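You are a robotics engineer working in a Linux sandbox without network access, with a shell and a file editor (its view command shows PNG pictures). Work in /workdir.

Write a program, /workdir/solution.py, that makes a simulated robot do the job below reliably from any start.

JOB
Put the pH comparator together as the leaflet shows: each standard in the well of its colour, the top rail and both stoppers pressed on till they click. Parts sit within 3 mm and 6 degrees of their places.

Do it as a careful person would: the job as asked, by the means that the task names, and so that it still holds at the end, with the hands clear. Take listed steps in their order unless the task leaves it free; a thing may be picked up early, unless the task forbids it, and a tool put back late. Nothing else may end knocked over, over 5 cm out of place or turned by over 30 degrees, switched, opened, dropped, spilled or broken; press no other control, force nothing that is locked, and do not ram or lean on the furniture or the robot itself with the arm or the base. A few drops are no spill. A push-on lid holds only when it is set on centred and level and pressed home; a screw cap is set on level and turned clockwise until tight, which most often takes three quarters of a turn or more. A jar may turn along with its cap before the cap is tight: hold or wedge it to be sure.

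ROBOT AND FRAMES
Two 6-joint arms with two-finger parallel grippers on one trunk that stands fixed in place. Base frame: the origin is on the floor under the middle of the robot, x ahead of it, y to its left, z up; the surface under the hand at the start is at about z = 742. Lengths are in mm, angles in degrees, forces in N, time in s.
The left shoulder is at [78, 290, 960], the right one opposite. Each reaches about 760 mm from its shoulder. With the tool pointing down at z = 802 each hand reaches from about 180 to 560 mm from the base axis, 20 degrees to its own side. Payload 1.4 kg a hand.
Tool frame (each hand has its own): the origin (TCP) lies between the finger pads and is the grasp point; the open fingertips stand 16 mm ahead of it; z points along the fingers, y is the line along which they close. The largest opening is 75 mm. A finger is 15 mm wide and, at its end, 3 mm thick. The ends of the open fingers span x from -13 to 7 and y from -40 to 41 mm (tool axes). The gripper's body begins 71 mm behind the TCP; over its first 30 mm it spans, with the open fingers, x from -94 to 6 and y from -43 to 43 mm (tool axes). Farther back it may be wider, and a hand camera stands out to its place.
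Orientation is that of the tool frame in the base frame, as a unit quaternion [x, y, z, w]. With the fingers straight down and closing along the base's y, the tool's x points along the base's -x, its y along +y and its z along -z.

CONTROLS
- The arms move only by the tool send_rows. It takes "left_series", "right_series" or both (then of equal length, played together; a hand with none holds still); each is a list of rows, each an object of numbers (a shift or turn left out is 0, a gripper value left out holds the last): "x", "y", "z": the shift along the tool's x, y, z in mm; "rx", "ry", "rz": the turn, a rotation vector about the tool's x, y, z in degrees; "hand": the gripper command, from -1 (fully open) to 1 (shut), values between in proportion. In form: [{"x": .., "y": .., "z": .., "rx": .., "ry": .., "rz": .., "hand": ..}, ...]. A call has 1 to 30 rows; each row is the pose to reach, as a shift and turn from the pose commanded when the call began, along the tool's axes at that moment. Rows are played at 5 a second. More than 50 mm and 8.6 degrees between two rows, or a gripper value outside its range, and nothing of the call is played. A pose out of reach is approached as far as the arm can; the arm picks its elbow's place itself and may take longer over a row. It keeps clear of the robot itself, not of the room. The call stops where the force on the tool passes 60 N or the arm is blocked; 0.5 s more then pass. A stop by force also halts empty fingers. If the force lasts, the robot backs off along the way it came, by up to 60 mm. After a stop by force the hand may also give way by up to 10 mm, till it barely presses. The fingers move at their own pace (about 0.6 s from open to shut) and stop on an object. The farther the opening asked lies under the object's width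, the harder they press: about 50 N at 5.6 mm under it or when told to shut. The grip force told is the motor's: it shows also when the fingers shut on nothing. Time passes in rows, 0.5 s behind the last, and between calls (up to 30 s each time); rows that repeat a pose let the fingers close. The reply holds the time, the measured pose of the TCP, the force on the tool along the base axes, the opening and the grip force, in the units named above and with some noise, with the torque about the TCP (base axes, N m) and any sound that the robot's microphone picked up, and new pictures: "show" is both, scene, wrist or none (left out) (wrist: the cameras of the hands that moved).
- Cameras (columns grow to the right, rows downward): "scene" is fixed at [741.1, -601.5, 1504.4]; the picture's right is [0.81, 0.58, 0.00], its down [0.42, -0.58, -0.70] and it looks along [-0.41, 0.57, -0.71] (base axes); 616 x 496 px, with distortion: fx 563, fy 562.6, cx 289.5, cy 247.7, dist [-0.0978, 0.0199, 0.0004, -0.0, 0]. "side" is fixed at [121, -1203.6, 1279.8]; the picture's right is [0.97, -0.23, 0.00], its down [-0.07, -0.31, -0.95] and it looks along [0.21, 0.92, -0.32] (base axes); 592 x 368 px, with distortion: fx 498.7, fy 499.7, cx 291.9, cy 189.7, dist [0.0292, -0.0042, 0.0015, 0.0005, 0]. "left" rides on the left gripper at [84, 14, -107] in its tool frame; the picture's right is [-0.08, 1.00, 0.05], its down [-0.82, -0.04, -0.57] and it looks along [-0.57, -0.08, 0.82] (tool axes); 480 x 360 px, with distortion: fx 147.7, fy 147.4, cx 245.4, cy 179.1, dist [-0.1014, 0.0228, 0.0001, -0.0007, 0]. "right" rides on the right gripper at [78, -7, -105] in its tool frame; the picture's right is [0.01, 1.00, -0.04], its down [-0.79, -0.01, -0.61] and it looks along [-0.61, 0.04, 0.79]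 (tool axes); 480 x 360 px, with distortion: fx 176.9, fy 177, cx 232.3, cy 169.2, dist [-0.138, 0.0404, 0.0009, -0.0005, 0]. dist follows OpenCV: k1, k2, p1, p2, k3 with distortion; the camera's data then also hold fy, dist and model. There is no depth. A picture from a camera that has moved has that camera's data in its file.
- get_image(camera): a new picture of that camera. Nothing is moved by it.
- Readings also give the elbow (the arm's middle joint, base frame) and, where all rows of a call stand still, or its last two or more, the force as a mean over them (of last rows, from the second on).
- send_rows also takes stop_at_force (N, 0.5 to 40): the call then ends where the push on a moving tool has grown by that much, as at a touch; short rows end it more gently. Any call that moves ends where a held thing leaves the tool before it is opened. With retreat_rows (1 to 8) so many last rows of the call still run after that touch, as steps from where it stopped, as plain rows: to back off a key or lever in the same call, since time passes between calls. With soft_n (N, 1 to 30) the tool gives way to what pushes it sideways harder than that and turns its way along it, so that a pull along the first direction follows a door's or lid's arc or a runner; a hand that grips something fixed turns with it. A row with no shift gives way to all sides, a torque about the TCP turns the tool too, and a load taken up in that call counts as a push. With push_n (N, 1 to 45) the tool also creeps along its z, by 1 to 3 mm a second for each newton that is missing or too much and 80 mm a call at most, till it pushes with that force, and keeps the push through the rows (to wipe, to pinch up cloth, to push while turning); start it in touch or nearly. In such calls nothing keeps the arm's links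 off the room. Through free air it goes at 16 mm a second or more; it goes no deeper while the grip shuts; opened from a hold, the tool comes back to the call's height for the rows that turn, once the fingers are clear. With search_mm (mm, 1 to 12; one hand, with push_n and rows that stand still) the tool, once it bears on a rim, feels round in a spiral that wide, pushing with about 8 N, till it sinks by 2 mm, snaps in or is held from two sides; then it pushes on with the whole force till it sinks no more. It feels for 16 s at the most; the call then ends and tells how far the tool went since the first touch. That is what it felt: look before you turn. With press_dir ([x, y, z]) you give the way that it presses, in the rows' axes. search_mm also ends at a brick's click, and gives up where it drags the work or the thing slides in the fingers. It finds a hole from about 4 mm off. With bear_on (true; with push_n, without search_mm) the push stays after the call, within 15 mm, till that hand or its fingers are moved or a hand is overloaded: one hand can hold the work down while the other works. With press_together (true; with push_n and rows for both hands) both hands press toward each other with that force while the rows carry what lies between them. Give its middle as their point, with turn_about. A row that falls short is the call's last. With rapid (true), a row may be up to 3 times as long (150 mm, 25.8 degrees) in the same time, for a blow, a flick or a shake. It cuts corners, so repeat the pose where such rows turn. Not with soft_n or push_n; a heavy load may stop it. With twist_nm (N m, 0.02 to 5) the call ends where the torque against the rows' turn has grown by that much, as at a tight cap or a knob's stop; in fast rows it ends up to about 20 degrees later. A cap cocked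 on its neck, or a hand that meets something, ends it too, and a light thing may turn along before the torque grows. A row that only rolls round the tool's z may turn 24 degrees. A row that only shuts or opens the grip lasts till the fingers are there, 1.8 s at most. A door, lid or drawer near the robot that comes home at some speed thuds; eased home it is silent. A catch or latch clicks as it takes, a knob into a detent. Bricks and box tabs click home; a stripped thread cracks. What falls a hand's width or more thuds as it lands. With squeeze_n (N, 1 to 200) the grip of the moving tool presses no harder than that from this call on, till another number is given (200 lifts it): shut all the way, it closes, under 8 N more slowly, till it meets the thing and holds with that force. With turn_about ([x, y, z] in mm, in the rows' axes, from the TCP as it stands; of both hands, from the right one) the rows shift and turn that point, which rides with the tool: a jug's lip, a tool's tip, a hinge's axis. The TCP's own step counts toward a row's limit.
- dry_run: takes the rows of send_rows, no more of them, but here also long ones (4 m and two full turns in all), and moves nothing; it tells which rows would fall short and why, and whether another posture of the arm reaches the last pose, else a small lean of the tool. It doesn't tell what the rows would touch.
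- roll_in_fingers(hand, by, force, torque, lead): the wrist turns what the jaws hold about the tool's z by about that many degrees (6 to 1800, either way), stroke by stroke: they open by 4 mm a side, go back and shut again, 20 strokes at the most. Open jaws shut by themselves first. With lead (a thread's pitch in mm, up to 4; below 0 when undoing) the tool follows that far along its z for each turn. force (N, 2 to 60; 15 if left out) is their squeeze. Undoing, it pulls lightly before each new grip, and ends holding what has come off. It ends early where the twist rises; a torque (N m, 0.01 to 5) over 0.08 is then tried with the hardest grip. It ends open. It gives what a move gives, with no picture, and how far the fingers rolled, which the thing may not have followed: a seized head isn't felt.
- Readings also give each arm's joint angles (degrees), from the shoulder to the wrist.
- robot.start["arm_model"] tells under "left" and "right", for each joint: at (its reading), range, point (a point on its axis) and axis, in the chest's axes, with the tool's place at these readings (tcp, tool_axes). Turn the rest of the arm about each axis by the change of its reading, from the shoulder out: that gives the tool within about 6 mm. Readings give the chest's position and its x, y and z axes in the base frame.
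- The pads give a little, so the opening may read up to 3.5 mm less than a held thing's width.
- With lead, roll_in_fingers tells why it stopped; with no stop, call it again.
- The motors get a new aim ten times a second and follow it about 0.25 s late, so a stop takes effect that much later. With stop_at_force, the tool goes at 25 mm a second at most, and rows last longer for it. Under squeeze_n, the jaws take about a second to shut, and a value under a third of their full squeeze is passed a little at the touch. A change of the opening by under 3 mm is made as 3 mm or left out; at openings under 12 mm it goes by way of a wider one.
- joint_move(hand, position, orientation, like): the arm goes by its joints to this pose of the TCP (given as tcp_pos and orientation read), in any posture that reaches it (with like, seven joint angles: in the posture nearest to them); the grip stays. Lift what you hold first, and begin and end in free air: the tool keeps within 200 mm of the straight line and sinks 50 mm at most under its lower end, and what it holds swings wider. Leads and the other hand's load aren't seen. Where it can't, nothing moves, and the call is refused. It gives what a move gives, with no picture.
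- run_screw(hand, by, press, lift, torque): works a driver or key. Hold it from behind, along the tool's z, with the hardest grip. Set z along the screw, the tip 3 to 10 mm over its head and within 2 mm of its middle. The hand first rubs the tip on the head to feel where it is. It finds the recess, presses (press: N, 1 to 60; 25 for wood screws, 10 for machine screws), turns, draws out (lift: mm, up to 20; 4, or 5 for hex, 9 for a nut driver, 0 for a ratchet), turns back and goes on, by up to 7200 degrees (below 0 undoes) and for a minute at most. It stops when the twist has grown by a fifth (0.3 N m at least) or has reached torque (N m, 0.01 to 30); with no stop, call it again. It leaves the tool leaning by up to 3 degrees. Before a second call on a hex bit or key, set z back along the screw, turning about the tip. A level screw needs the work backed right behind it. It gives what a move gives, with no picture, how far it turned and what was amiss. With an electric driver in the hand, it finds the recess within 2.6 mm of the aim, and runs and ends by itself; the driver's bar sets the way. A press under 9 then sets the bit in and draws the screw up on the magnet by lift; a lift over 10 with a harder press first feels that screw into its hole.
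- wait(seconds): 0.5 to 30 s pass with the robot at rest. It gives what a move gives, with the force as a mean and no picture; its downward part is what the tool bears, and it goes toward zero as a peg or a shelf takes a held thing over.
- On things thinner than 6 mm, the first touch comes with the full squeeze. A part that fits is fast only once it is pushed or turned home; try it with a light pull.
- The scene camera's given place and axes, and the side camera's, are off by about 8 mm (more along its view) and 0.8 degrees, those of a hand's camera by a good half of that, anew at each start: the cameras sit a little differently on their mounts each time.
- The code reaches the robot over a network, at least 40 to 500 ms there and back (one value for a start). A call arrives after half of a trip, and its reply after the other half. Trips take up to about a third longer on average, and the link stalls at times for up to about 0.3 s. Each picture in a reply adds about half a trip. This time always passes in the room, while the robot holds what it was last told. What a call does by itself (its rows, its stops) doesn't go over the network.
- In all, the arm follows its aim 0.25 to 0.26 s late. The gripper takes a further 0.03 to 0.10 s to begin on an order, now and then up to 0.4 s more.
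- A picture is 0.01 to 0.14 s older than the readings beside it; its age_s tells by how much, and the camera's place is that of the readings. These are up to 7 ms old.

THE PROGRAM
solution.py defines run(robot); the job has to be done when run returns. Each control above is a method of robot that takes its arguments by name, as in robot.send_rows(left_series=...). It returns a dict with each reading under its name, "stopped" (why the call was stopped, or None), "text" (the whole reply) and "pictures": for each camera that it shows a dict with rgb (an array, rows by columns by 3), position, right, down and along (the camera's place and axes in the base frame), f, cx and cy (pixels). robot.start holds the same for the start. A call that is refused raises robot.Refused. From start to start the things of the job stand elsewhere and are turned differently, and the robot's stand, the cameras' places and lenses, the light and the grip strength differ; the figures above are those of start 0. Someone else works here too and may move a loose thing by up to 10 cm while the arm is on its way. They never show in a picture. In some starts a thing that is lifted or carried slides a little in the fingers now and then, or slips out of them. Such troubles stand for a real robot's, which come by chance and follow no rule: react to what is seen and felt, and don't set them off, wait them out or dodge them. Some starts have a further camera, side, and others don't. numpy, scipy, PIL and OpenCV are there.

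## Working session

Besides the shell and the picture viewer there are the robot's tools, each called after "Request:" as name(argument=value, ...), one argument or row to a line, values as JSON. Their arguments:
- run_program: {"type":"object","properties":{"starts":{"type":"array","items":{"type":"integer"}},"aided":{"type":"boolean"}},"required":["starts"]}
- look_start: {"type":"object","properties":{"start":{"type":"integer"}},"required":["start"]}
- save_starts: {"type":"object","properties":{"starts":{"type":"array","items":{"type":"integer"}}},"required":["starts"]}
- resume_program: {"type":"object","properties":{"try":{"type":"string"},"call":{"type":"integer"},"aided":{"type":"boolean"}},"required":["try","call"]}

Start 0 reads:
clock: 0.0
left_tcp_pos: [300.1, 143.7, 971.5]
left_orientation: [0.007, 1.0, -0.007, -0.001]
left_wrist_force: [-0.5, -0.1, -0.2]
left_torque: [-0.03, 0.01, -0.02]
left_finger_gap: 75.1
left_grip_force: 0.0
left_joint angles: [28.5, 11.2, 0.0, 94.2, 74.3, 89.3, 27.7]
left_elbow: [123.2, 266.0, 1218.9]
right_tcp_pos: [312.6, -107.4, 971.8]
right_orientation: [-0.007, 1.0, 0.007, -0.005]
right_wrist_force: [0.2, 0.0, -0.4]
right_torque: [0.01, -0.01, 0.01]
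right_finger_gap: 75.1
right_grip_force: 0.1
right_joint angles: [32.6, 18.1, 0.0, 85.5, 76.4, 89.0, 31.8]
right_elbow: [145.9, -245.3, 1211.0]
chest position: [-0.1, -0.0, 960.1]
chest axes: [[1.0, 0.0, 0.0], [0.0, 1.0, 0.0], [0.0, 0.0, 1.0]]
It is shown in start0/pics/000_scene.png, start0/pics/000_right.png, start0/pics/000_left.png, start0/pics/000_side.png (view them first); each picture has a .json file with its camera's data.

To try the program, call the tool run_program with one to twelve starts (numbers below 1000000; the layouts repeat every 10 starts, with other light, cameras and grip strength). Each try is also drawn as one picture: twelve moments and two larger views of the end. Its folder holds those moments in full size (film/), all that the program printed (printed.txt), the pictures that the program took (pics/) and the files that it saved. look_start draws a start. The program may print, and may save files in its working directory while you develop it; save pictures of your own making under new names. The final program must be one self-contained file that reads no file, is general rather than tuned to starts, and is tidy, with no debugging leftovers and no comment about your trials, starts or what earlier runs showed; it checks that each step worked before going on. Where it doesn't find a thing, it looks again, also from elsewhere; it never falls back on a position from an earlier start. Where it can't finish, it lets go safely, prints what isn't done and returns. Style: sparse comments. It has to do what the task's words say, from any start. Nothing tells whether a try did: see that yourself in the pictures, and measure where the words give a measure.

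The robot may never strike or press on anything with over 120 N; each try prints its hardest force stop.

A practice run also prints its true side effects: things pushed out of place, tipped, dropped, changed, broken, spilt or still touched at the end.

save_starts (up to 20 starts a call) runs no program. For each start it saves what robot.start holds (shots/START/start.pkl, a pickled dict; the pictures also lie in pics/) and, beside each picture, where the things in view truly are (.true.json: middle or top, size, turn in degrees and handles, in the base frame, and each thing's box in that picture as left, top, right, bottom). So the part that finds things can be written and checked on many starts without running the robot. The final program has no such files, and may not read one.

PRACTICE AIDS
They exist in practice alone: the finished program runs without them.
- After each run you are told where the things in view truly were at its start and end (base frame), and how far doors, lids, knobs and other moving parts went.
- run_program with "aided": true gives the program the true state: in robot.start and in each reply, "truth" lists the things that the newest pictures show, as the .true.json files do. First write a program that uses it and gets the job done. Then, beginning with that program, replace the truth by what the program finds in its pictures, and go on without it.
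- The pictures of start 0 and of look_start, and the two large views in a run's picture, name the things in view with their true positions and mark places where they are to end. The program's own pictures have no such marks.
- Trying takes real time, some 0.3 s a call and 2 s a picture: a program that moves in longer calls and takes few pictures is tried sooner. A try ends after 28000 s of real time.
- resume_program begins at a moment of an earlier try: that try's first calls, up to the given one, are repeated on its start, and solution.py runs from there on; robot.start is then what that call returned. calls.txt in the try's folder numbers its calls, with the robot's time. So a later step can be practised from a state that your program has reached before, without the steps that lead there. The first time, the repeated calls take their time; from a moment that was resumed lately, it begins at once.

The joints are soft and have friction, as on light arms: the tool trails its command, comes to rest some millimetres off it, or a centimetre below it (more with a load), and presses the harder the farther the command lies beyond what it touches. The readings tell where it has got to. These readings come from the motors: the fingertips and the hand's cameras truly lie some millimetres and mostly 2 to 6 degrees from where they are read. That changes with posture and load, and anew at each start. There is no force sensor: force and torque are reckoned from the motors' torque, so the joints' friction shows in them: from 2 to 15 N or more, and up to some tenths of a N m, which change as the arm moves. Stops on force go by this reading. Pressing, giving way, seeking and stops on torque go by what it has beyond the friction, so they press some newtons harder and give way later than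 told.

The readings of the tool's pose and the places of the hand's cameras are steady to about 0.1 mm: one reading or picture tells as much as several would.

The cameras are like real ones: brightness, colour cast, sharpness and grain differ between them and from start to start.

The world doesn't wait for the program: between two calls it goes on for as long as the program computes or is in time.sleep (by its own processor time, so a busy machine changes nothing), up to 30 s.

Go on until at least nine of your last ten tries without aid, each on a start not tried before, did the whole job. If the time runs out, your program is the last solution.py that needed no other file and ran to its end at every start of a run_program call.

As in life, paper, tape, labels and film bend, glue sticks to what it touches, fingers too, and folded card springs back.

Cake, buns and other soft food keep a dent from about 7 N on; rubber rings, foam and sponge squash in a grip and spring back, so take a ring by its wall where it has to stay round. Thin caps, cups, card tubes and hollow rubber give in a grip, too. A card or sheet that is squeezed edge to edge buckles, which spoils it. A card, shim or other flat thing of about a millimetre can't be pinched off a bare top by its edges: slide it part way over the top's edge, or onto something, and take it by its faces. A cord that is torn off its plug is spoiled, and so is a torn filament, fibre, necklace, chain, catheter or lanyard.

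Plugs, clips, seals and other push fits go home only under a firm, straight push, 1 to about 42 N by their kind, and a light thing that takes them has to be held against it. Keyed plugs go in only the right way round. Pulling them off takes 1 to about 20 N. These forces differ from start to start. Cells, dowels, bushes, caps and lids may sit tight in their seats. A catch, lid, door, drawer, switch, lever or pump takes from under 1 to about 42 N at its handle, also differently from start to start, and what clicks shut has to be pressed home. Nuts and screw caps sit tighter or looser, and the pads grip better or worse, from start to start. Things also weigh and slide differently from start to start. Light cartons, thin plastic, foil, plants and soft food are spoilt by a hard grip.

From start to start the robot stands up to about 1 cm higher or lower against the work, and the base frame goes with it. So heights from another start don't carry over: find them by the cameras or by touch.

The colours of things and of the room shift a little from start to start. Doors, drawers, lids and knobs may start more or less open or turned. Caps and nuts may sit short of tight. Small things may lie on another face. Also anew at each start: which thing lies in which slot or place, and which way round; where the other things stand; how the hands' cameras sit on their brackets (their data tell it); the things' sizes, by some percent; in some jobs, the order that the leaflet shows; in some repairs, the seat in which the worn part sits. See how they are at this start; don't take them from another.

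```bash
cd /workdir; ls -laR . | head -50; cat start0/pics/*.json; nproc; python -V
```

```text
.:
total 16
drwxr-xr-x  4 agent agent 4096 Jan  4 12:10 .
drwxr-xr-x 22 root  root  4096 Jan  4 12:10 ..
drwxr-xr-x  2 agent agent 4096 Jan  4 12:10 pics
drwxr-xr-x  3 agent agent 4096 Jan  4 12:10 start0

./pics:
total 8
drwxr-xr-x 2 agent agent 4096 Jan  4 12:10 .
drwxr-xr-x 4 agent agent 4096 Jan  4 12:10 ..

./start0:
total 12
drwxr-xr-x 3 agent agent 4096 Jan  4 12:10 .
drwxr-xr-x 4 agent agent 4096 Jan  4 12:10 ..
drwxr-xr-x 2 agent agent 4096 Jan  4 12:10 pics

./start0/pics:
total 1352
drwxr-xr-x 2 agent agent   4096 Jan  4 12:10 .
drwxr-xr-x 3 agent agent   4096 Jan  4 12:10 ..
-rw-r--r-- 1 agent agent    276 Jan  1  1970 000_left.json
-rw-r--r-- 1 agent agent 268837 Jan  1  1970 000_left.png
-rw-r--r-- 1 agent agent    274 Jan  1  1970 000_right.json
-rw-r--r-- 1 agent agent 257035 Jan  1  1970 000_right.png
-rw-r--r-- 1 agent agent    272 Jan  1  1970 000_scene.json
-rw-r--r-- 1 agent agent 472298 Jan  1  1970 000_scene.png
-rw-r--r-- 1 agent agent    275 Jan  1  1970 000_side.json
-rw-r--r-- 1 agent agent 354766 Jan  1  1970 000_side.png
{"position": [217.3, 161.2, 1078.4], "right": [0.093, 0.9938, -0.0605], "down": [0.8184, -0.0416, 0.5732], "along": [0.5671, -0.1028, -0.8172], "f": 147.7, "cx": 245.4, "cy": 179.1, "fy": 147.4, "dist": [-0.1014, 0.0228, 0.0001, -0.0007, 0], "model": "radial", "age_s": 0.032}{"position": [236.1, -116.6, 1077.0], "right": [-0.0262, 0.9985, 0.0479], "down": [0.7947, -0.0083, 0.607], "along": [0.6064, 0.054, -0.7934], "f": 176.9, "cx": 232.3, "cy": 169.2, "fy": 177.0, "dist": [-0.138, 0.0404, 0.0009, -0.0005, 0], "model": "radial", "age_s": 0.037}{"position": [741.1, -601.5, 1504.4], "right": [0.8115, 0.5843, 0.0], "down": [0.4177, -0.5801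, -0.6993], "along": [-0.4086, 0.5675, -0.7149], "f": 563.0, "cx": 289.5, "cy": 247.7, "fy": 562.6, "dist": [-0.0978, 0.0199, 0.0004, -0.0, 0], "model": "radial", "age_s": 0.048}{"position": [121.0, -1203.6, 1279.8], "right": [0.974, -0.2265, 0.0], "down": [-0.0719, -0.3091, -0.9483], "along": [0.2148, 0.9237, -0.3173], "f": 498.7, "cx": 291.9, "cy": 189.7, "fy": 499.7, "dist": [0.0292, -0.0042, 0.0015, 0.0005, 0], "model": "radial", "age_s": 0.031}2
Python 3.13.15
```

View /workdir/start0/pics/000_scene.png

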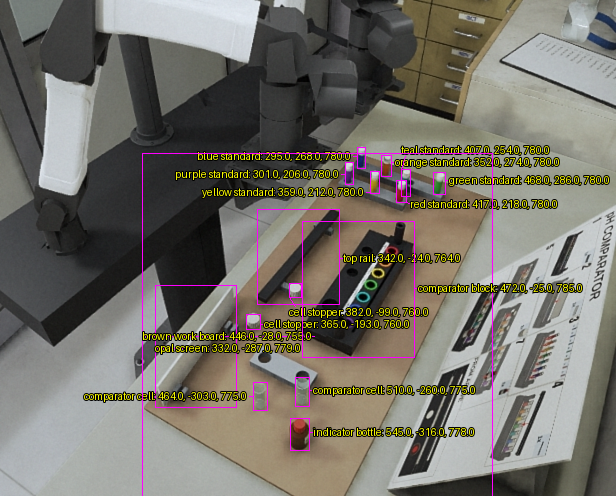

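View /workdir/start0/pics/000_right.png

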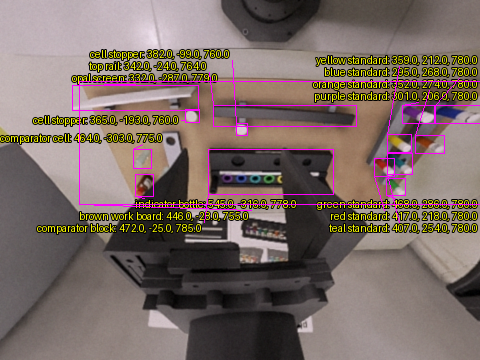

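View /workdir/start0/pics/000_left.png

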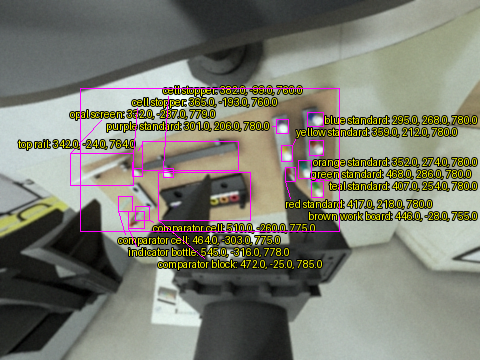

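View /workdir/start0/pics/000_side.png

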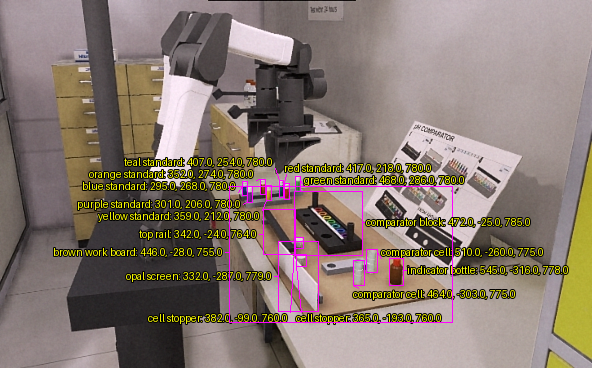

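Request:
save_starts(
  starts=[0,1,2,3,4,5,6,7,8,9,10,11,12,13,14,15,16,17,18,19],
)

```text
shots/0: start.pkl, pics/000_scene.true.json, pics/000_right.true.json, pics/000_left.true.json, pics/000_side.true.json
shots/1: start.pkl, pics/000_scene.true.json, pics/000_right.true.json, pics/000_left.true.json, pics/000_side.true.json
shots/2: start.pkl, pics/000_scene.true.json, pics/000_right.true.json, pics/000_left.true.json, pics/000_side.true.json
shots/3: start.pkl, pics/000_scene.true.json, pics/000_right.true.json, pics/000_left.true.json, pics/000_side.true.json
shots/4: start.pkl, pics/000_scene.true.json, pics/000_right.true.json, pics/000_left.true.json, pics/000_side.true.json
shots/5: start.pkl, pics/000_scene.true.json, pics/000_right.true.json, pics/000_left.true.json, pics/000_side.true.json
shots/6: start.pkl, pics/000_scene.true.json, pics/000_right.true.json, pics/000_left.true.json, pics/000_side.true.json
shots/7: start.pkl, pics/000_scene.true.json, pics/000_right.true.json, pics/000_left.true.json, pics/000_side.true.json
shots/8: start.pkl, pics/000_scene.true.json, pics/000_right.true.json, pics/000_left.true.json, pics/000_side.true.json
shots/9: start.pkl, pics/000_scene.true.json, pics/000_right.true.json, pics/000_left.true.json, pics/000_side.true.json
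shots/10: start.pkl, pics/000_scene.true.json, pics/000_right.true.json, pics/000_left.true.json, pics/000_side.true.json
shots/11: start.pkl, pics/000_scene.true.json, pics/000_right.true.json, pics/000_left.true.json, pics/000_side.true.json
shots/12: start.pkl, pics/000_scene.true.json, pics/000_right.true.json, pics/000_left.true.json, pics/000_side.true.json
shots/13: start.pkl, pics/000_scene.true.json, pics/000_right.true.json, pics/000_left.true.json, pics/000_side.true.json
shots/14: start.pkl, pics/000_scene.true.json, pics/000_right.true.json, pics/000_left.true.json, pics/000_side.true.json
shots/15: start.pkl, pics/000_scene.true.json, pics/000_right.true.json, pics/000_left.true.json, pics/000_side.true.json
shots/16: start.pkl, pics/000_scene.true.json, pics/000_right.true.json, pics/000_left.true.json, pics/000_side.true.json
shots/17: start.pkl, pics/000_scene.true.json, pics/000_right.true.json, pics/000_left.true.json, pics/000_side.true.json
shots/18: start.pkl, pics/000_scene.true.json, pics/000_right.true.json, pics/000_left.true.json, pics/000_side.true.json
shots/19: start.pkl, pics/000_scene.true.json, pics/000_right.true.json, pics/000_left.true.json, pics/000_side.true.json
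```

```bash
cd /workdir; ls -R shots | head -40; cat shots/0/pics/*scene.true.json
```

```text
shots:
0
1
10
11
12
13
14
15
16
17
18
19
2
3
4
5
6
7
8
9

shots/0:
pics
start.pkl

shots/0/pics:
000_left.json
000_left.png
000_left.true.json
000_right.json
000_right.png
000_right.true.json
000_scene.json
000_scene.png
000_scene.true.json
000_side.json
000_side.png
000_side.true.json

{"time_s": 0.0, "things": [{"name": "green standard", "centre": [468.0, 286.0, 780.0], "size": [15.0, 15.0, 60.0], "yaw": -167.0, "tilt": 0, "foot_top_z": [750.0, 810.0], "box": [433, 172, 445, 194]}, {"name": "purple standard", "centre": [301.0, 206.0, 780.0], "size": [15.0, 15.0, 60.0], "yaw": 159.0, "tilt": 0, "foot_top_z": [750.0, 810.0], "box": [345, 162, 353, 184]}, {"name": "orange standard", "centre": [352.0, 274.0, 780.0], "size": [15.0, 15.0, 60.0], "yaw": -172.0, "tilt": 0, "foot_top_z": [750.0, 810.0], "box": [381, 155, 391, 176]}, {"name": "blue standard", "centre": [295.0, 268.0, 780.0], "size": [15.0, 15.0, 60.0], "yaw": -149.0, "tilt": 0, "foot_top_z": [750.0, 810.0], "box": [357, 147, 365, 168]}, {"name": "red standard", "centre": [417.0, 218.0, 780.0], "size": [15.0, 15.0, 60.0], "yaw": 113.0, "tilt": 0, "foot_top_z": [750.0, 810.0], "box": [396, 180, 406, 202]}, {"name": "teal standard", "centre": [407.0, 254.0, 780.0], "size": [15.0, 15.0, 60.0], "yaw": 72.0, "tilt": 0, "foot_top_z": [750.0, 810.0], "box": [401, 169, 410, 196]}, {"name": "yellow standard", "centre": [359.0, 212.0, 780.0], "size": [15.0, 15.0, 60.0], "yaw": 149.0, "tilt": 0, "foot_top_z": [750.0, 810.0], "box": [370, 171, 379, 193]}, {"name": "opal screen", "centre": [332.0, -287.0, 779.0], "size": [209.0, 4.0, 58.0], "yaw": -81.0, "tilt": 0, "foot_top_z": [750.0, 808.0], "box": [155, 285, 236, 407]}, {"name":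 "comparator cell", "centre": [510.0, -260.0, 775.0], "size": [19.0, 19.0, 50.0], "yaw": -117.0, "tilt": 0, "foot_top_z": [750.0, 801.0], "box": [295, 377, 309, 406]}, {"name": "comparator cell", "centre": [464.0, -303.0, 775.0], "size": [19.0, 19.0, 50.0], "yaw": -138.0, "tilt": 0, "foot_top_z": [750.0, 801.0], "box": [253, 382, 267, 410]}, {"name": "indicator bottle", "centre": [545.0, -316.0, 778.0], "size": [27.0, 27.0, 56.0], "yaw": 158.0, "tilt": 0, "foot_top_z": [750.0, 806.0], "box": [290, 418, 309, 450]}, {"name": "top rail", "centre": [342.0, -24.0, 764.0], "size": [260.0, 19.0, 21.0], "yaw": -86.0, "tilt": 0, "foot_top_z": [753.0, 774.0], "box": [257, 209, 339, 304]}, {"name": "cell stopper", "centre": [365.0, -193.0, 760.0], "size": [21.0, 21.0, 19.0], "yaw": -65.0, "tilt": 0, "foot_top_z": [750.0, 770.0], "box": [246, 314, 260, 329]}, {"name": "cell stopper", "centre": [382.0, -99.0, 760.0], "size": [21.0, 21.0, 19.0], "yaw": 8.0, "tilt": 0, "foot_top_z": [750.0, 770.0], "box": [289, 283, 301, 297]}, {"name": "brown work board", "centre": [446.0, -28.0, 755.0], "size": [736.0, 320.0, 25.0], "yaw": -84.0, "tilt": 0, "foot_top_z": [742.0, 768.0], "box": [142, 153, 492, 518]}, {"name": "comparator block", "centre": [472.0, -25.0, 785.0], "size": [262.0, 89.0, 70.0], "yaw": -84.0, "tilt": 0, "foot_top_z": [750.0, 820.0], "box": [302, 221, 414, 357]}]}
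```

```bash
cd /workdir; mkdir -p v; cat > up.py <<'E'
import sys
from PIL import Image
# up.py in out scale [l t r b]
im=Image.open(sys.argv[1]); s=float(sys.argv[3])
if len(sys.argv)>4: im=im.crop(tuple(map(int,sys.argv[4:8])))
im.resize((int(im.width*s),int(im.height*s)),Image.BICUBIC).save(sys.argv[2])
E
python up.py shots/0/pics/000_scene.png v/a.png 3 130 130 616 496
python up.py shots/0/pics/000_side.png v/b.png 4 220 100 560 350
python up.py shots/0/pics/000_right.png v/c.png 3
python -c "
import pickle
s=pickle.load(open('shots/0/start.pkl','rb'))
for k,v in s.items():
    if k=='pictures':
        for c,p in v.items(): print(c,{a:(b if a!='rgb' else b.shape) for a,b in p.items()})
    else: print(k,v)
"
```

```text
stopped None
text clock: 0.0
left_tcp_pos: [300.1, 143.7, 971.5]
left_orientation: [0.007, 1.0, -0.007, -0.001]
left_wrist_force: [-0.5, -0.1, -0.2]
left_torque: [-0.03, 0.01, -0.02]
left_finger_gap: 75.1
left_grip_force: 0.0
left_joint angles: [28.5, 11.2, 0.0, 94.2, 74.3, 89.3, 27.7]
left_elbow: [123.2, 266.0, 1218.9]
right_tcp_pos: [312.6, -107.4, 971.8]
right_orientation: [-0.007, 1.0, 0.007, -0.005]
right_wrist_force: [0.2, 0.0, -0.4]
right_torque: [0.01, -0.01, 0.01]
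right_finger_gap: 75.1
right_grip_force: 0.1
right_joint angles: [32.6, 18.1, 0.0, 85.5, 76.4, 89.0, 31.8]
right_elbow: [145.9, -245.3, 1211.0]
chest position: [-0.1, -0.0, 960.1]
chest axes: [[1.0, 0.0, 0.0], [0.0, 1.0, 0.0], [0.0, 0.0, 1.0]]
clock 0.0
left_tcp_pos [300.1, 143.7, 971.5]
left_orientation [0.007, 1.0, -0.007, -0.001]
left_wrist_force [-0.5, -0.1, -0.2]
left_torque [-0.03, 0.01, -0.02]
left_finger_gap 75.1
left_grip_force 0.0
left_joint angles [28.5, 11.2, 0.0, 94.2, 74.3, 89.3, 27.7]
left_elbow [123.2, 266.0, 1218.9]
right_tcp_pos [312.6, -107.4, 971.8]
right_orientation [-0.007, 1.0, 0.007, -0.005]
right_wrist_force [0.2, 0.0, -0.4]
right_torque [0.01, -0.01, 0.01]
right_finger_gap 75.1
right_grip_force 0.1
right_joint angles [32.6, 18.1, 0.0, 85.5, 76.4, 89.0, 31.8]
right_elbow [145.9, -245.3, 1211.0]
chest position [-0.1, -0.0, 960.1]
chest axes [[1.0, 0.0, 0.0], [0.0, 1.0, 0.0], [0.0, 0.0, 1.0]]
scene {'position': array([ 741.1, -601.5, 1504.4]), 'right': array([0.8115, 0.5843, 0.    ]), 'down': array([ 0.4177, -0.5801, -0.6993]), 'along': array([-0.4086,  0.5675, -0.7149]), 'f': 563.0, 'cx': 289.5, 'cy': 247.7, 'fy': 562.6, 'dist': array([-0.0978,  0.0199,  0.0004, -0.    ,  0.    ]), 'model': 'radial', 'age_s': 0.048, 'rgb': (496, 616, 3)}
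right {'position': array([ 236.1, -116.6, 1077. ]), 'right': array([-0.0262,  0.9985,  0.0479]), 'down': array([ 0.7947, -0.0083,  0.607 ]), 'along': array([ 0.6064,  0.054 , -0.7934]), 'f': 176.9, 'cx': 232.3, 'cy': 169.2, 'fy': 177.0, 'dist': array([-0.138 ,  0.0404,  0.0009, -0.0005,  0.    ]), 'model': 'radial', 'age_s': 0.037, 'rgb': (360, 480, 3)}
left {'position': array([ 217.3,  161.2, 1078.4]), 'right': array([ 0.093 ,  0.9938, -0.0605]), 'down': array([ 0.8184, -0.0416,  0.5732]), 'along': array([ 0.5671, -0.1028, -0.8172]), 'f': 147.7, 'cx': 245.4, 'cy': 179.1, 'fy': 147.4, 'dist': array([-1.014e-01,  2.280e-02,  1.000e-04, -7.000e-04,  0.000e+00]), 'model': 'radial', 'age_s': 0.032, 'rgb': (360, 480, 3)}
side {'position': array([  121. , -1203.6,  1279.8]), 'right': array([ 0.974 , -0.2265,  0.    ]), 'down': array([-0.0719, -0.3091, -0.9483]), 'along': array([ 0.2148,  0.9237, -0.3173]), 'f': 498.7, 'cx': 291.9, 'cy': 189.7, 'fy': 499.7, 'dist': array([ 0.0292, -0.0042,  0.0015,  0.0005,  0.    ]), 'model': 'radial', 'age_s': 0.031, 'rgb': (368, 592, 3)}
arm_model {'left': {'at': [28.54, 11.2, 0.0, 94.22, 74.28, 89.25, 27.71], 'range': [[-148.0, 173.0], [-88.0, 118.0], [0.0, 0.0], [2.0, 175.0], [-88.0, 88.0], [2.0, 178.0], [-118.0, 118.0]], 'point': [[60.0, 300.0, -40.9], [77.6, 290.4, 0.0], [77.6, 290.4, 0.0], [122.6, 265.9, 259.0], [344.1, 145.5, 251.7], [379.1, 126.4, 177.9], [344.4, 144.8, 142.4]], 'axis': [[0.0, 0.0, -1.0], [0.4778, 0.8785, 0.0], [0.0, 0.0, 0.0], [0.4778, 0.8785, 0.0], [0.4778, 0.8785, 0.0], [0.8785, -0.4778, 0.0053], [0.0015, 0.014, 0.9999]], 'slides': [False, False, False, False, False, False, False], 'tcp': [300.2, 143.6, 11.5], 'tool_axes': [[-0.9999, 0.0145, 0.0013], [0.0145, 0.9998, -0.014], [-0.0015, -0.014, -0.9999]]}, 'right':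 {'at': [32.61, 18.06, 0.0, 85.54, 76.45, 89.01, 31.8], 'range': [[-148.0, 173.0], [-88.0, 118.0], [0.0, 0.0], [2.0, 175.0], [-88.0, 88.0], [2.0, 178.0], [-118.0, 118.0]], 'point': [[60.0, -300.0, -40.9], [76.8, -289.2, 0.0], [76.8, -289.2, 0.0], [145.8, -245.1, 251.0], [358.3, -109.2, 251.7], [391.5, -87.9, 177.7], [357.9, -108.7, 142.4]], 'axis': [[0.0, 0.0, 1.0], [-0.5389, 0.8424, 0.0], [0.0, 0.0, 0.0], [-0.5389, 0.8424, 0.0], [-0.5389, 0.8424, 0.0], [-0.8424, -0.5389, 0.0009], [-0.0101, 0.0141, -0.9999]], 'slides': [False, False, False, False, False, False, False], 'tcp': [312.5, -107.5, 11.8], 'tool_axes': [[-0.9999, -0.0142, 0.0099], [-0.014, 0.9998, 0.0142], [-0.0101, 0.0141, -0.9999]]}}
```

View /workdir/v/a.png

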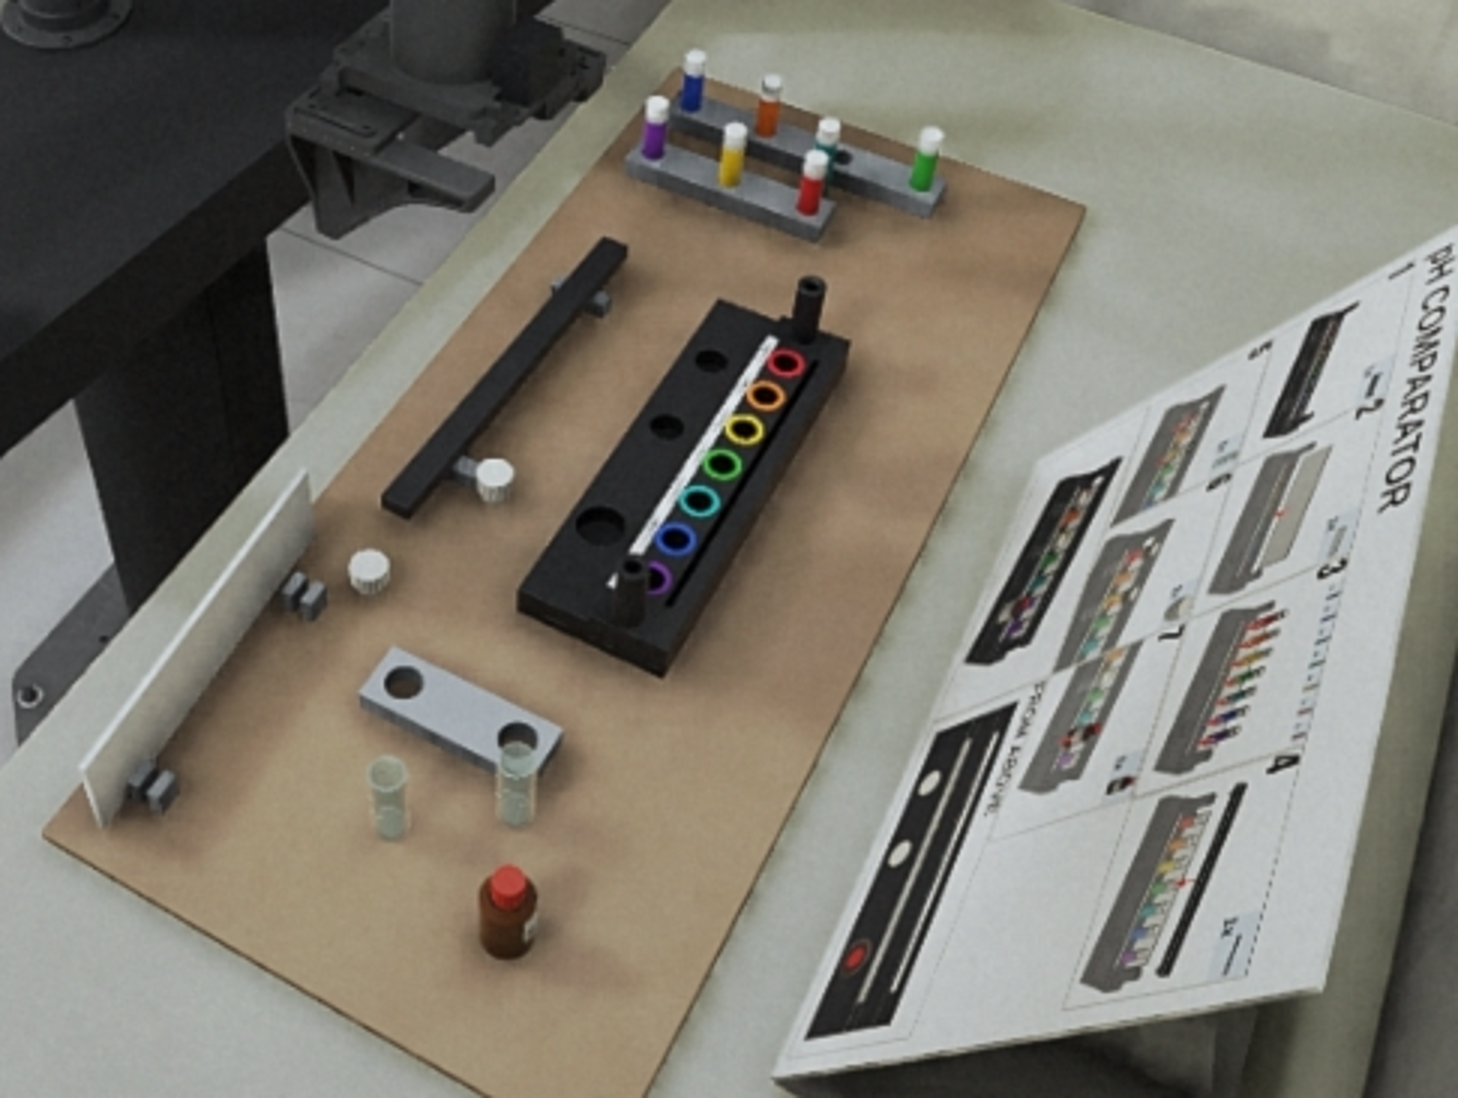

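View /workdir/v/b.png

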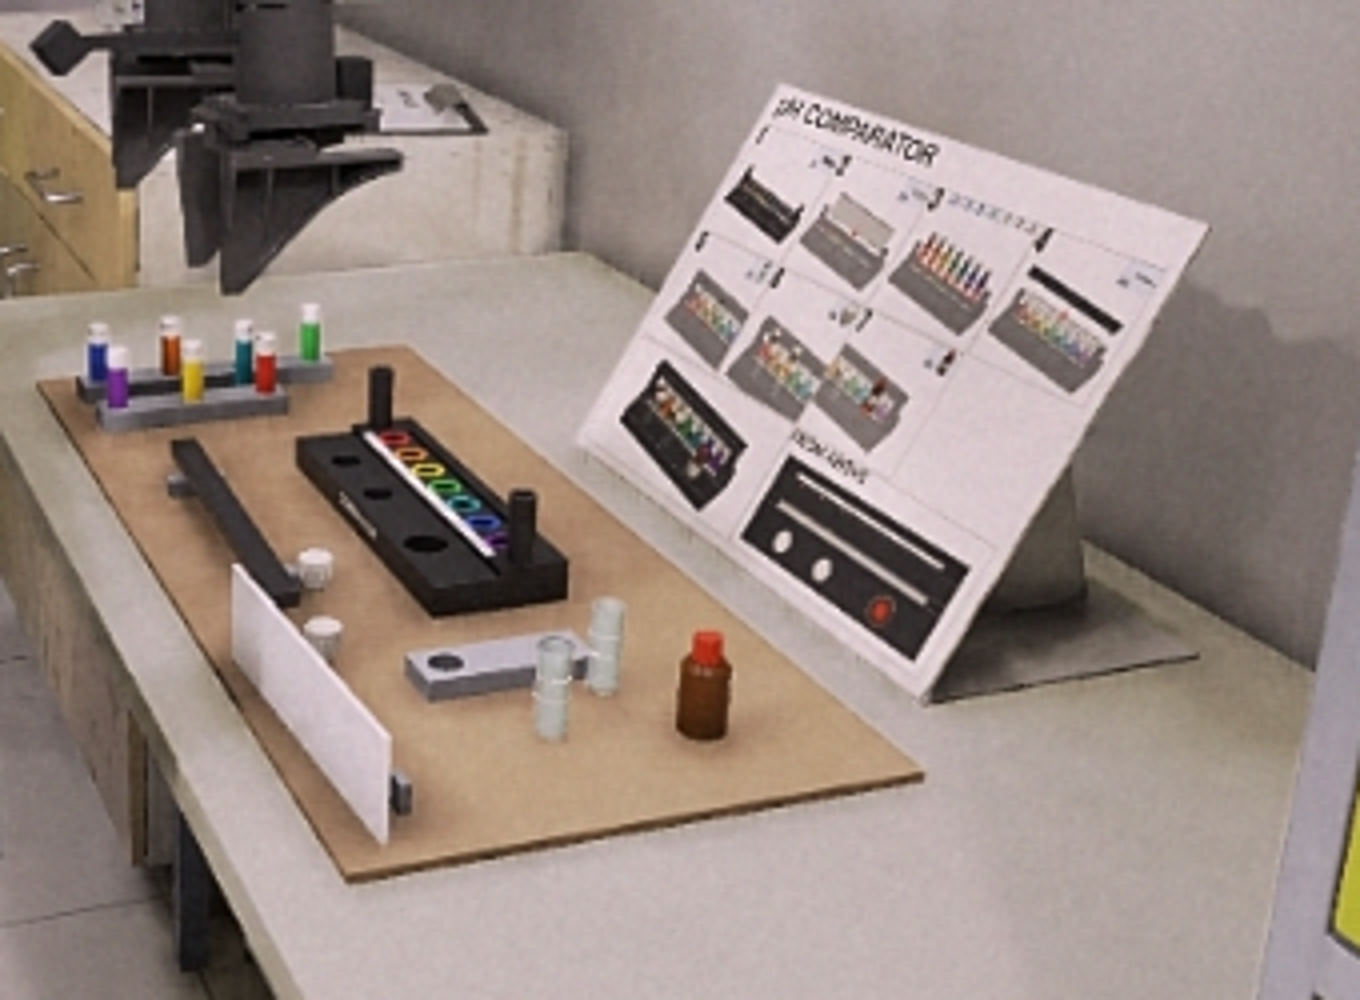

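View /workdir/v/c.png

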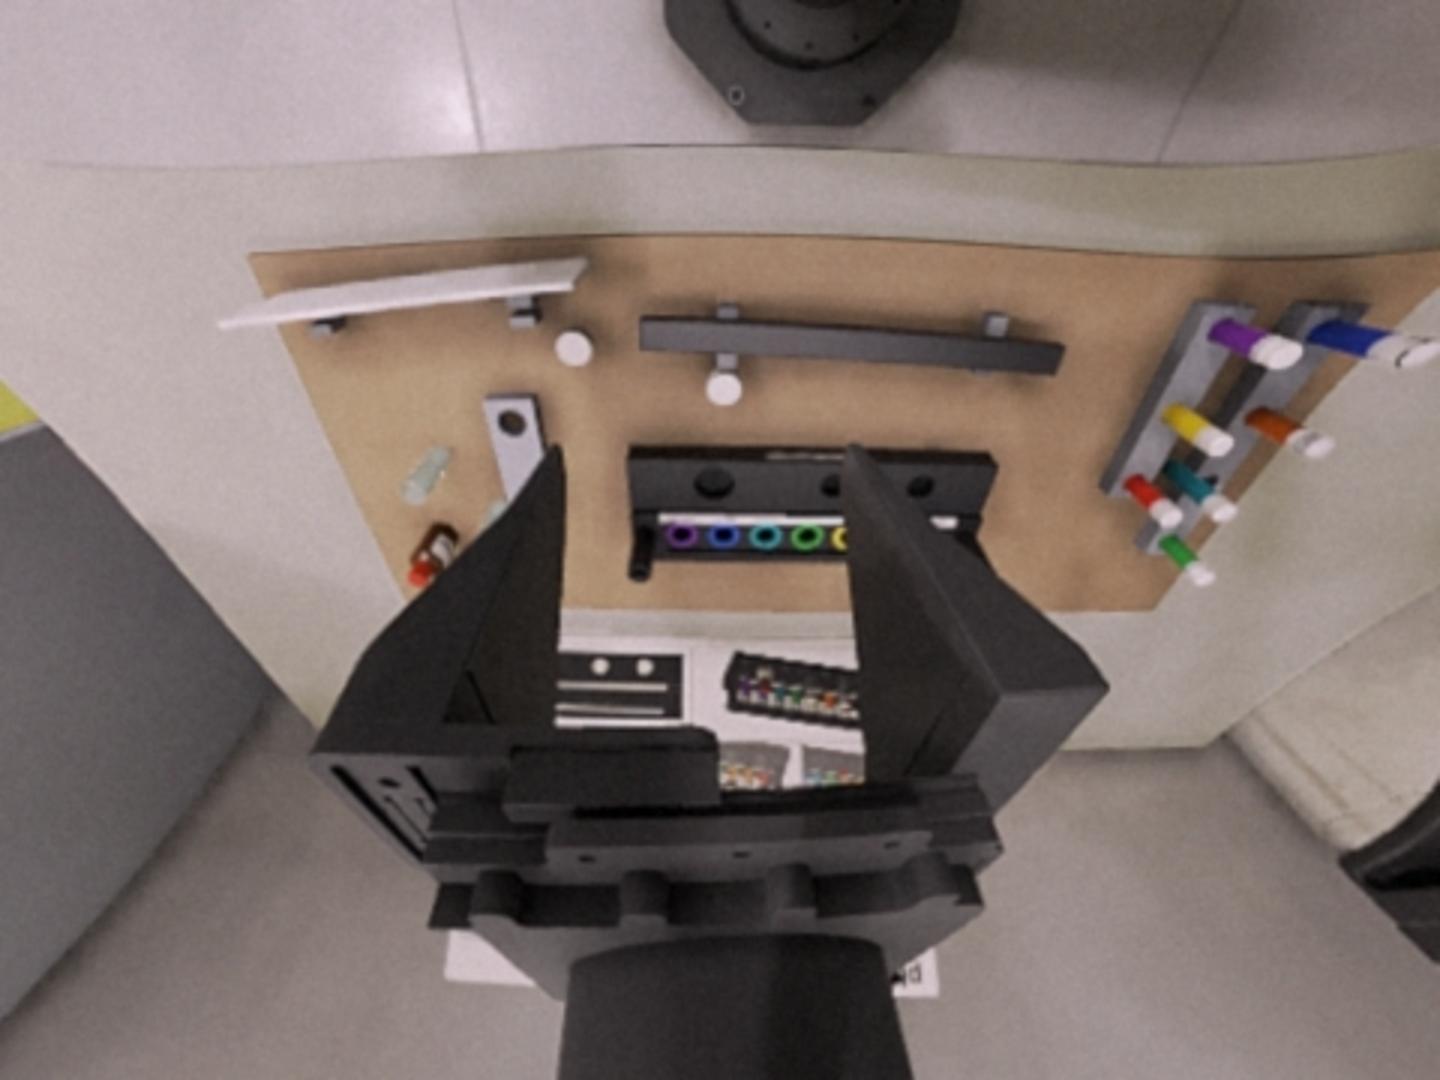

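```bash
cd /workdir; cat > mont.py <<'E'
import sys
from PIL import Image, ImageDraw
# mont.py out cols scale files...
out=sys.argv[1]; cols=int(sys.argv[2]); s=float(sys.argv[3]); fs=sys.argv[4:]
ims=[Image.open(f).convert('RGB') for f in fs]
w=int(max(i.width for i in ims)*s); h=int(max(i.height for i in ims)*s)
M=Image.new('RGB',(w*cols,h*((len(ims)+cols-1)//cols)))
for k,i in enumerate(ims):
    i=i.resize((int(i.width*s),int(i.height*s)),Image.BICUBIC); ImageDraw.Draw(i).text((3,3),fs[k][-32:],fill=(255,255,0))
    M.paste(i,((k%cols)*w,(k//cols)*h))
M.save(out)
E
python mont.py v/a.png 3 1.05 shots/{1,2,3,4,5,6}/pics/000_scene.png
python mont.py v/b.png 3 1.05 shots/{7,8,9,10,11,12}/pics/000_scene.png
python - <<'E'
import json,pickle
for s in range(20):
    st=pickle.load(open(f'shots/{s}/start.pkl','rb'))
    print(s,st['left_tcp_pos'],st['right_tcp_pos'])
    for c,p in st['pictures'].items(): print('   ',c,p['position'],p['along'],p['f'],p['rgb'].shape,p['dist'][:2])
E
```

```text
0 [300.1, 143.7, 971.5] [312.6, -107.4, 971.8]
    scene [ 741.1 -601.5 1504.4] [-0.4086  0.5675 -0.7149] 563.0 (496, 616, 3) [-0.0978  0.0199]
    right [ 236.1 -116.6 1077. ] [ 0.6064  0.054  -0.7934] 176.9 (360, 480, 3) [-0.138   0.0404]
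    left [ 217.3  161.2 1078.4] [ 0.5671 -0.1028 -0.8172] 147.7 (360, 480, 3) [-0.1014  0.0228]
    side [  121.  -1203.6  1279.8] [ 0.2148  0.9237 -0.3173] 498.7 (368, 592, 3) [ 0.0292 -0.0042]
1 [222.9, 509.8, 959.7] [292.3, -412.8, 956.7]
    scene [ 263.1  738.4 1607. ] [ 0.2664 -0.6185 -0.7392] 590.9 (496, 616, 3) [-0.0894  0.0336]
    right [ 217.5 -424.9 1060.7] [ 0.6559  0.0008 -0.7547] 180.1 (360, 480, 3) [-0.1396  0.0486]
    left [ 141.   522.2 1066.1] [ 0.5916 -0.0556 -0.8043] 171.6 (360, 480, 3) [-0.1357  0.0387]
    side [ 452.3 -856.  1852.7] [ 0.0325  0.6663 -0.745 ] 498.7 (368, 592, 3) [ 0.0612 -0.0198]
2 [274.5, 444.2, 955.2] [248.8, -482.7, 956.9]
    scene [  70.1  486.  1632.2] [ 0.3803 -0.5843 -0.7169] 648.4 (496, 616, 3) [-0.0732  0.0038]
    right [ 166.3 -487.5 1061.7] [ 0.5876  0.0445 -0.8079] 168.7 (360, 480, 3) [-0.1241  0.0395]
    left [ 199.9  456.1 1061. ] [ 0.5933 -0.1212 -0.7959] 173.2 (360, 480, 3) [-0.1101  0.0424]
    side [ 624.9 -718.9 1631. ] [-0.1512  0.5379 -0.8294] 361.3 (368, 592, 3) [ 0.0393 -0.0085]
3 [243.5, 487.0, 970.9] [279.2, -436.2, 971.5]
    scene [ 130.1 -384.5 1713.6] [ 0.3346  0.4252 -0.841 ] 505.9 (496, 616, 3) [-0.0315  0.0157]
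    right [ 204.9 -448.6 1074.9] [ 0.5927  0.0213 -0.8052] 157.7 (360, 480, 3) [-0.0946  0.0241]
    left [ 158.1  491.4 1077.1] [ 0.6506 -0.0949 -0.7535] 157.4 (360, 480, 3) [-0.1202  0.0239]
    side [ 227.4  527.9 1713.8] [ 0.2279 -0.5211 -0.8225] 443.5 (368, 592, 3) [ 0.0473 -0.0037]
4 [294.6, 156.3, 1006.2] [281.7, -437.9, 990.5]
    scene [  97.4  407.6 1625.9] [ 0.3408 -0.4216 -0.8403] 518.4 (496, 616, 3) [-0.0692  0.0169]
    right [ 205.4 -442.7 1091.7] [ 0.5662 -0.0175 -0.8241] 158.5 (360, 480, 3) [-0.0888  0.0151]
    left [ 221.2  167.6 1109. ] [ 0.659  -0.106  -0.7446] 161.3 (360, 480, 3) [-0.0899  0.0185]
    side [ 534.5 -564.4 1626. ] [-0.1056  0.5405 -0.8347] 381.1 (368, 592, 3) [ 0.008  -0.0103]
5 [301.0, 146.0, 1000.0] [308.1, -130.7, 973.9]
    scene [ 677.1 -636.2 1657.3] [-0.2387  0.5297 -0.8139] 467.3 (496, 616, 3) [-0.0422  0.0083]
    right [ 227.9 -135.4 1079.5] [ 0.6238  0.1151 -0.7731] 176.5 (360, 480, 3) [-0.1183  0.0133]
    left [ 214.4  158.1 1105.2] [ 0.554  -0.0753 -0.8291] 179.3 (360, 480, 3) [-0.1346  0.0178]
    side [-252.7 -907.4 2246.4] [ 0.3602  0.4998 -0.7877] 503.7 (368, 592, 3) [ 0.0325 -0.0145]
6 [292.0, 159.1, 1026.7] [285.2, -422.4, 969.1]
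    scene [ 607.   590.4 1539.3] [-0.2691 -0.5971 -0.7557] 534.6 (496, 616, 3) [-0.1043  0.0259]
    right [ 206.7 -422.8 1075.5] [ 0.5357  0.1029 -0.8381] 155.0 (360, 480, 3) [-0.0765  0.0248]
    left [ 206.3  170.7 1134.7] [ 0.5667 -0.0502 -0.8224] 159.5 (360, 480, 3) [-0.1009  0.029 ]
    side [-463.8  669.6 2155. ] [ 0.5107 -0.4082 -0.7567] 493.7 (368, 592, 3) [ 0.0379 -0.0166]
7 [290.8, 414.5, 1004.2] [359.5, -299.4, 959.2]
    scene [ 215.8  454.2 1693. ] [ 0.2118 -0.5597 -0.8012] 629.3 (496, 616, 3) [-0.0373  0.0078]
    right [ 273.7 -310.1 1062.9] [ 0.568   0.0293 -0.8225] 164.8 (360, 480, 3) [-0.123   0.0344]
    left [ 212.8  424.7 1109. ] [ 0.544  -0.0635 -0.8367] 162.4 (360, 480, 3) [-0.0712  0.0298]
    side [ 769.9  667.3 1421.3] [-0.4153 -0.7198 -0.5562] 488.9 (368, 592, 3) [ 0.0639 -0.0056]
8 [268.3, 458.3, 960.0] [298.2, -150.2, 996.0]
    scene [ 780.9  981.9 1617.2] [-0.2972 -0.7635 -0.5733] 654.9 (496, 616, 3) [-0.1015  0.0539]
    right [ 216.7 -163.5 1098.6] [ 0.5906  0.1121 -0.7991] 155.5 (360, 480, 3) [-0.1124  0.0273]
    left [ 188.1  459.9 1064. ] [ 0.5813 -0.0873 -0.809 ] 160.6 (360, 480, 3) [-0.0725  0.027 ]
    side [  64.9 -764.6 1429.3] [ 0.3554  0.6655 -0.6563] 431.8 (368, 592, 3) [0.0171 0.0124]
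9 [321.5, 94.2, 962.9] [299.4, -255.8, 962.0]
    scene [ 235.4 -911.1 1425. ] [ 0.2493  0.7271 -0.6397] 504.8 (496, 616, 3) [-0.0372  0.0256]
    right [ 212.3 -260.  1066. ] [ 0.6246  0.1421 -0.7678] 182.9 (360, 480, 3) [-0.1148  0.0498]
    left [ 233.8  102.3 1068.7] [ 0.5741 -0.0917 -0.8137] 161.6 (360, 480, 3) [-0.1024  0.0316]
    side [ 941.3  313.1 1434.6] [-0.5318 -0.5196 -0.6687] 431.1 (368, 592, 3) [ 0.0479 -0.0067]
10 [342.2, 201.8, 970.9] [277.8, -441.9, 1004.5]
    scene [ 714.  -598.  1568.6] [-0.3749  0.56   -0.7388] 522.2 (496, 616, 3) [-0.0941  0.0248]
    right [ 195.5 -441.8 1110.9] [ 0.6313  0.0576 -0.7734] 162.3 (360, 480, 3) [-0.0743  0.0298]
    left [ 258.8  205.4 1077.2] [ 0.5869 -0.1102 -0.8021] 161.8 (360, 480, 3) [-0.1243  0.0362]
    side [-276.6  891.8 2100. ] [ 0.3935 -0.5533 -0.7342] 513.8 (368, 592, 3) [ 0.0342 -0.0123]
11 [222.5, 506.9, 991.3] [292.0, -410.7, 957.4]
    scene [ 596.8  868.5 1489.9] [-0.1408 -0.7609 -0.6334] 609.2 (496, 616, 3) [-0.0332  0.0018]
    right [ 208.5 -413.7 1061.7] [ 0.5558  0.0642 -0.8288] 174.1 (360, 480, 3) [-0.103  0.039]
    left [ 147.9  520.  1095.7] [ 0.6463 -0.006  -0.763 ] 162.1 (360, 480, 3) [-0.1135  0.0286]
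    side [ 180.5  207.  1834.1] [ 0.226  -0.1779 -0.9577] 442.1 (368, 592, 3) [ 0.0395 -0.0242]
12 [275.6, 445.1, 955.0] [332.5, -211.2, 979.7]
    scene [ 243.1  538.5 1665.4] [ 0.1964 -0.6222 -0.7579] 616.9 (496, 616, 3) [-0.0624  0.0169]
    right [ 255.6 -226.  1081.9] [ 0.6769  0.0217 -0.7358] 159.8 (360, 480, 3) [-0.0871  0.0267]
    left [ 201.6  455.3 1059.9] [ 0.6283 -0.0206 -0.7777] 166.3 (360, 480, 3) [-0.122   0.0354]
    side [ 691.3 -659.8 1664.4] [-0.2071  0.4875 -0.8482] 365.4 (368, 592, 3) [0.0129 0.0025]
13 [245.3, 488.6, 971.6] [317.4, -102.2, 974.3]
    scene [ 499.8 -779.4 1417.2] [-0.053   0.7761 -0.6283] 506.8 (496, 616, 3) [-0.0576  0.001 ]
    right [ 236.9 -109.4 1080.2] [ 0.6669  0.0685 -0.7419] 149.9 (360, 480, 3) [-0.0838  0.0218]
    left [ 157.4  500.2 1079.5] [ 0.6307 -0.0724 -0.7727] 175.1 (360, 480, 3) [-0.1467  0.0416]
    side [-153.3 -622.9 1855.2] [ 0.4614  0.4928 -0.7377] 508.7 (368, 592, 3) [ 0.0235 -0.0139]
14 [369.0, 205.0, 959.3] [278.5, -436.2, 955.1]
    scene [-116.5  560.5 1870.9] [ 0.405  -0.4348 -0.8043] 629.3 (496, 616, 3) [-0.0866  0.0185]
    right [ 204.1 -436.8 1057.9] [ 0.5261  0.1066 -0.8437] 249.9 (360, 480, 3) [-0.1124  0.0048]
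    left [ 290.   215.5 1065.3] [ 0.6723 -0.0477 -0.7387] 170.7 (360, 480, 3) [-0.1003  0.0362]
    side [ 378.4 -603.3 1602.9] [ 0.0134  0.6495 -0.7602] 446.0 (368, 592, 3) [ 0.0215 -0.0009]
15 [263.6, 458.2, 973.7] [313.3, -116.4, 974.2]
    scene [ 774.2 -634.6 1546.5] [-0.3556  0.5596 -0.7486] 495.7 (496, 616, 3) [-0.1006  0.0166]
    right [ 233.5 -119.9 1077. ] [ 0.6155  0.1098 -0.7805] 153.8 (360, 480, 3) [-0.0907  0.0194]
    left [ 184.2  464.4 1077.7] [ 0.618  -0.0376 -0.7853] 187.3 (360, 480, 3) [-0.1354  0.0537]
    side [ 154.1 -993.5 1741.8] [ 0.2499  0.6876 -0.6818] 513.8 (368, 592, 3) [ 0.0468 -0.0069]
16 [317.5, 237.2, 972.2] [285.0, -422.4, 969.1]
    scene [  48.   650.2 1385.9] [ 0.3801 -0.6548 -0.6533] 578.5 (496, 616, 3) [-0.0722  0.0113]
    right [ 200.7 -430.  1074.4] [ 0.5368  0.0999 -0.8378] 169.7 (360, 480, 3) [-0.1311  0.0345]
    left [ 233.2  248.4 1080.2] [ 0.5615 -0.0682 -0.8247] 174.9 (360, 480, 3) [-0.0757  0.0406]
    side [ 435.1 -621.9 1656. ] [-0.0327  0.5704 -0.8207] 357.1 (368, 592, 3) [0.0025 0.0092]
17 [290.7, 414.3, 954.0] [337.0, -201.6, 959.4]
    scene [  63.2  383.9 1674.5] [ 0.3426 -0.519  -0.7831] 623.1 (496, 616, 3) [-0.0298  0.004 ]
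    right [ 257.6 -215.4 1061.4] [ 0.5704  0.1043 -0.8147] 148.9 (360, 480, 3) [-0.0958  0.0159]
    left [ 214.2  427.1 1062. ] [ 0.5568  0.0187 -0.8305] 152.3 (360, 480, 3) [-0.1402  0.0199]
    side [ 745.4  427.5 1674.5] [-0.3172 -0.5346 -0.7833] 503.7 (368, 592, 3) [ 0.0683 -0.0222]
18 [267.7, 457.9, 959.1] [308.5, -127.4, 1000.2]
    scene [ 692.1  861.7 1804.2] [-0.2635 -0.6546 -0.7086] 629.3 (496, 616, 3) [-0.06    0.0142]
    right [ 226.3 -133.5 1102.6] [ 0.5866  0.0321 -0.8093] 171.2 (360, 480, 3) [-0.1325  0.0352]
    left [ 191.   469.3 1062.8] [ 0.5973 -0.0374 -0.8011] 154.6 (360, 480, 3) [-0.1164  0.0258]
    side [ 201.8 -111.7 1850.1] [ 0.2428  0.0849 -0.9663] 508.7 (368, 592, 3) [ 0.0111 -0.0262]
19 [291.1, 413.1, 960.8] [284.1, -173.6, 997.5]
    scene [ 234.   585.9 1595.7] [ 0.1656 -0.6031 -0.7803] 443.5 (496, 616, 3) [-0.0363  0.0031]
    right [ 204.5 -188.4 1099.3] [ 0.6636  0.1029 -0.741 ] 159.6 (360, 480, 3) [-0.1221  0.0277]
    left [ 213.   421.8 1065.6] [ 0.628  -0.0362 -0.7773] 174.8 (360, 480, 3) [-0.0918  0.0107]
    side [ 142.2 -845.1 1503.2] [ 0.34    0.6352 -0.6935] 411.7 (368, 592, 3) [0.0055 0.0126]
```

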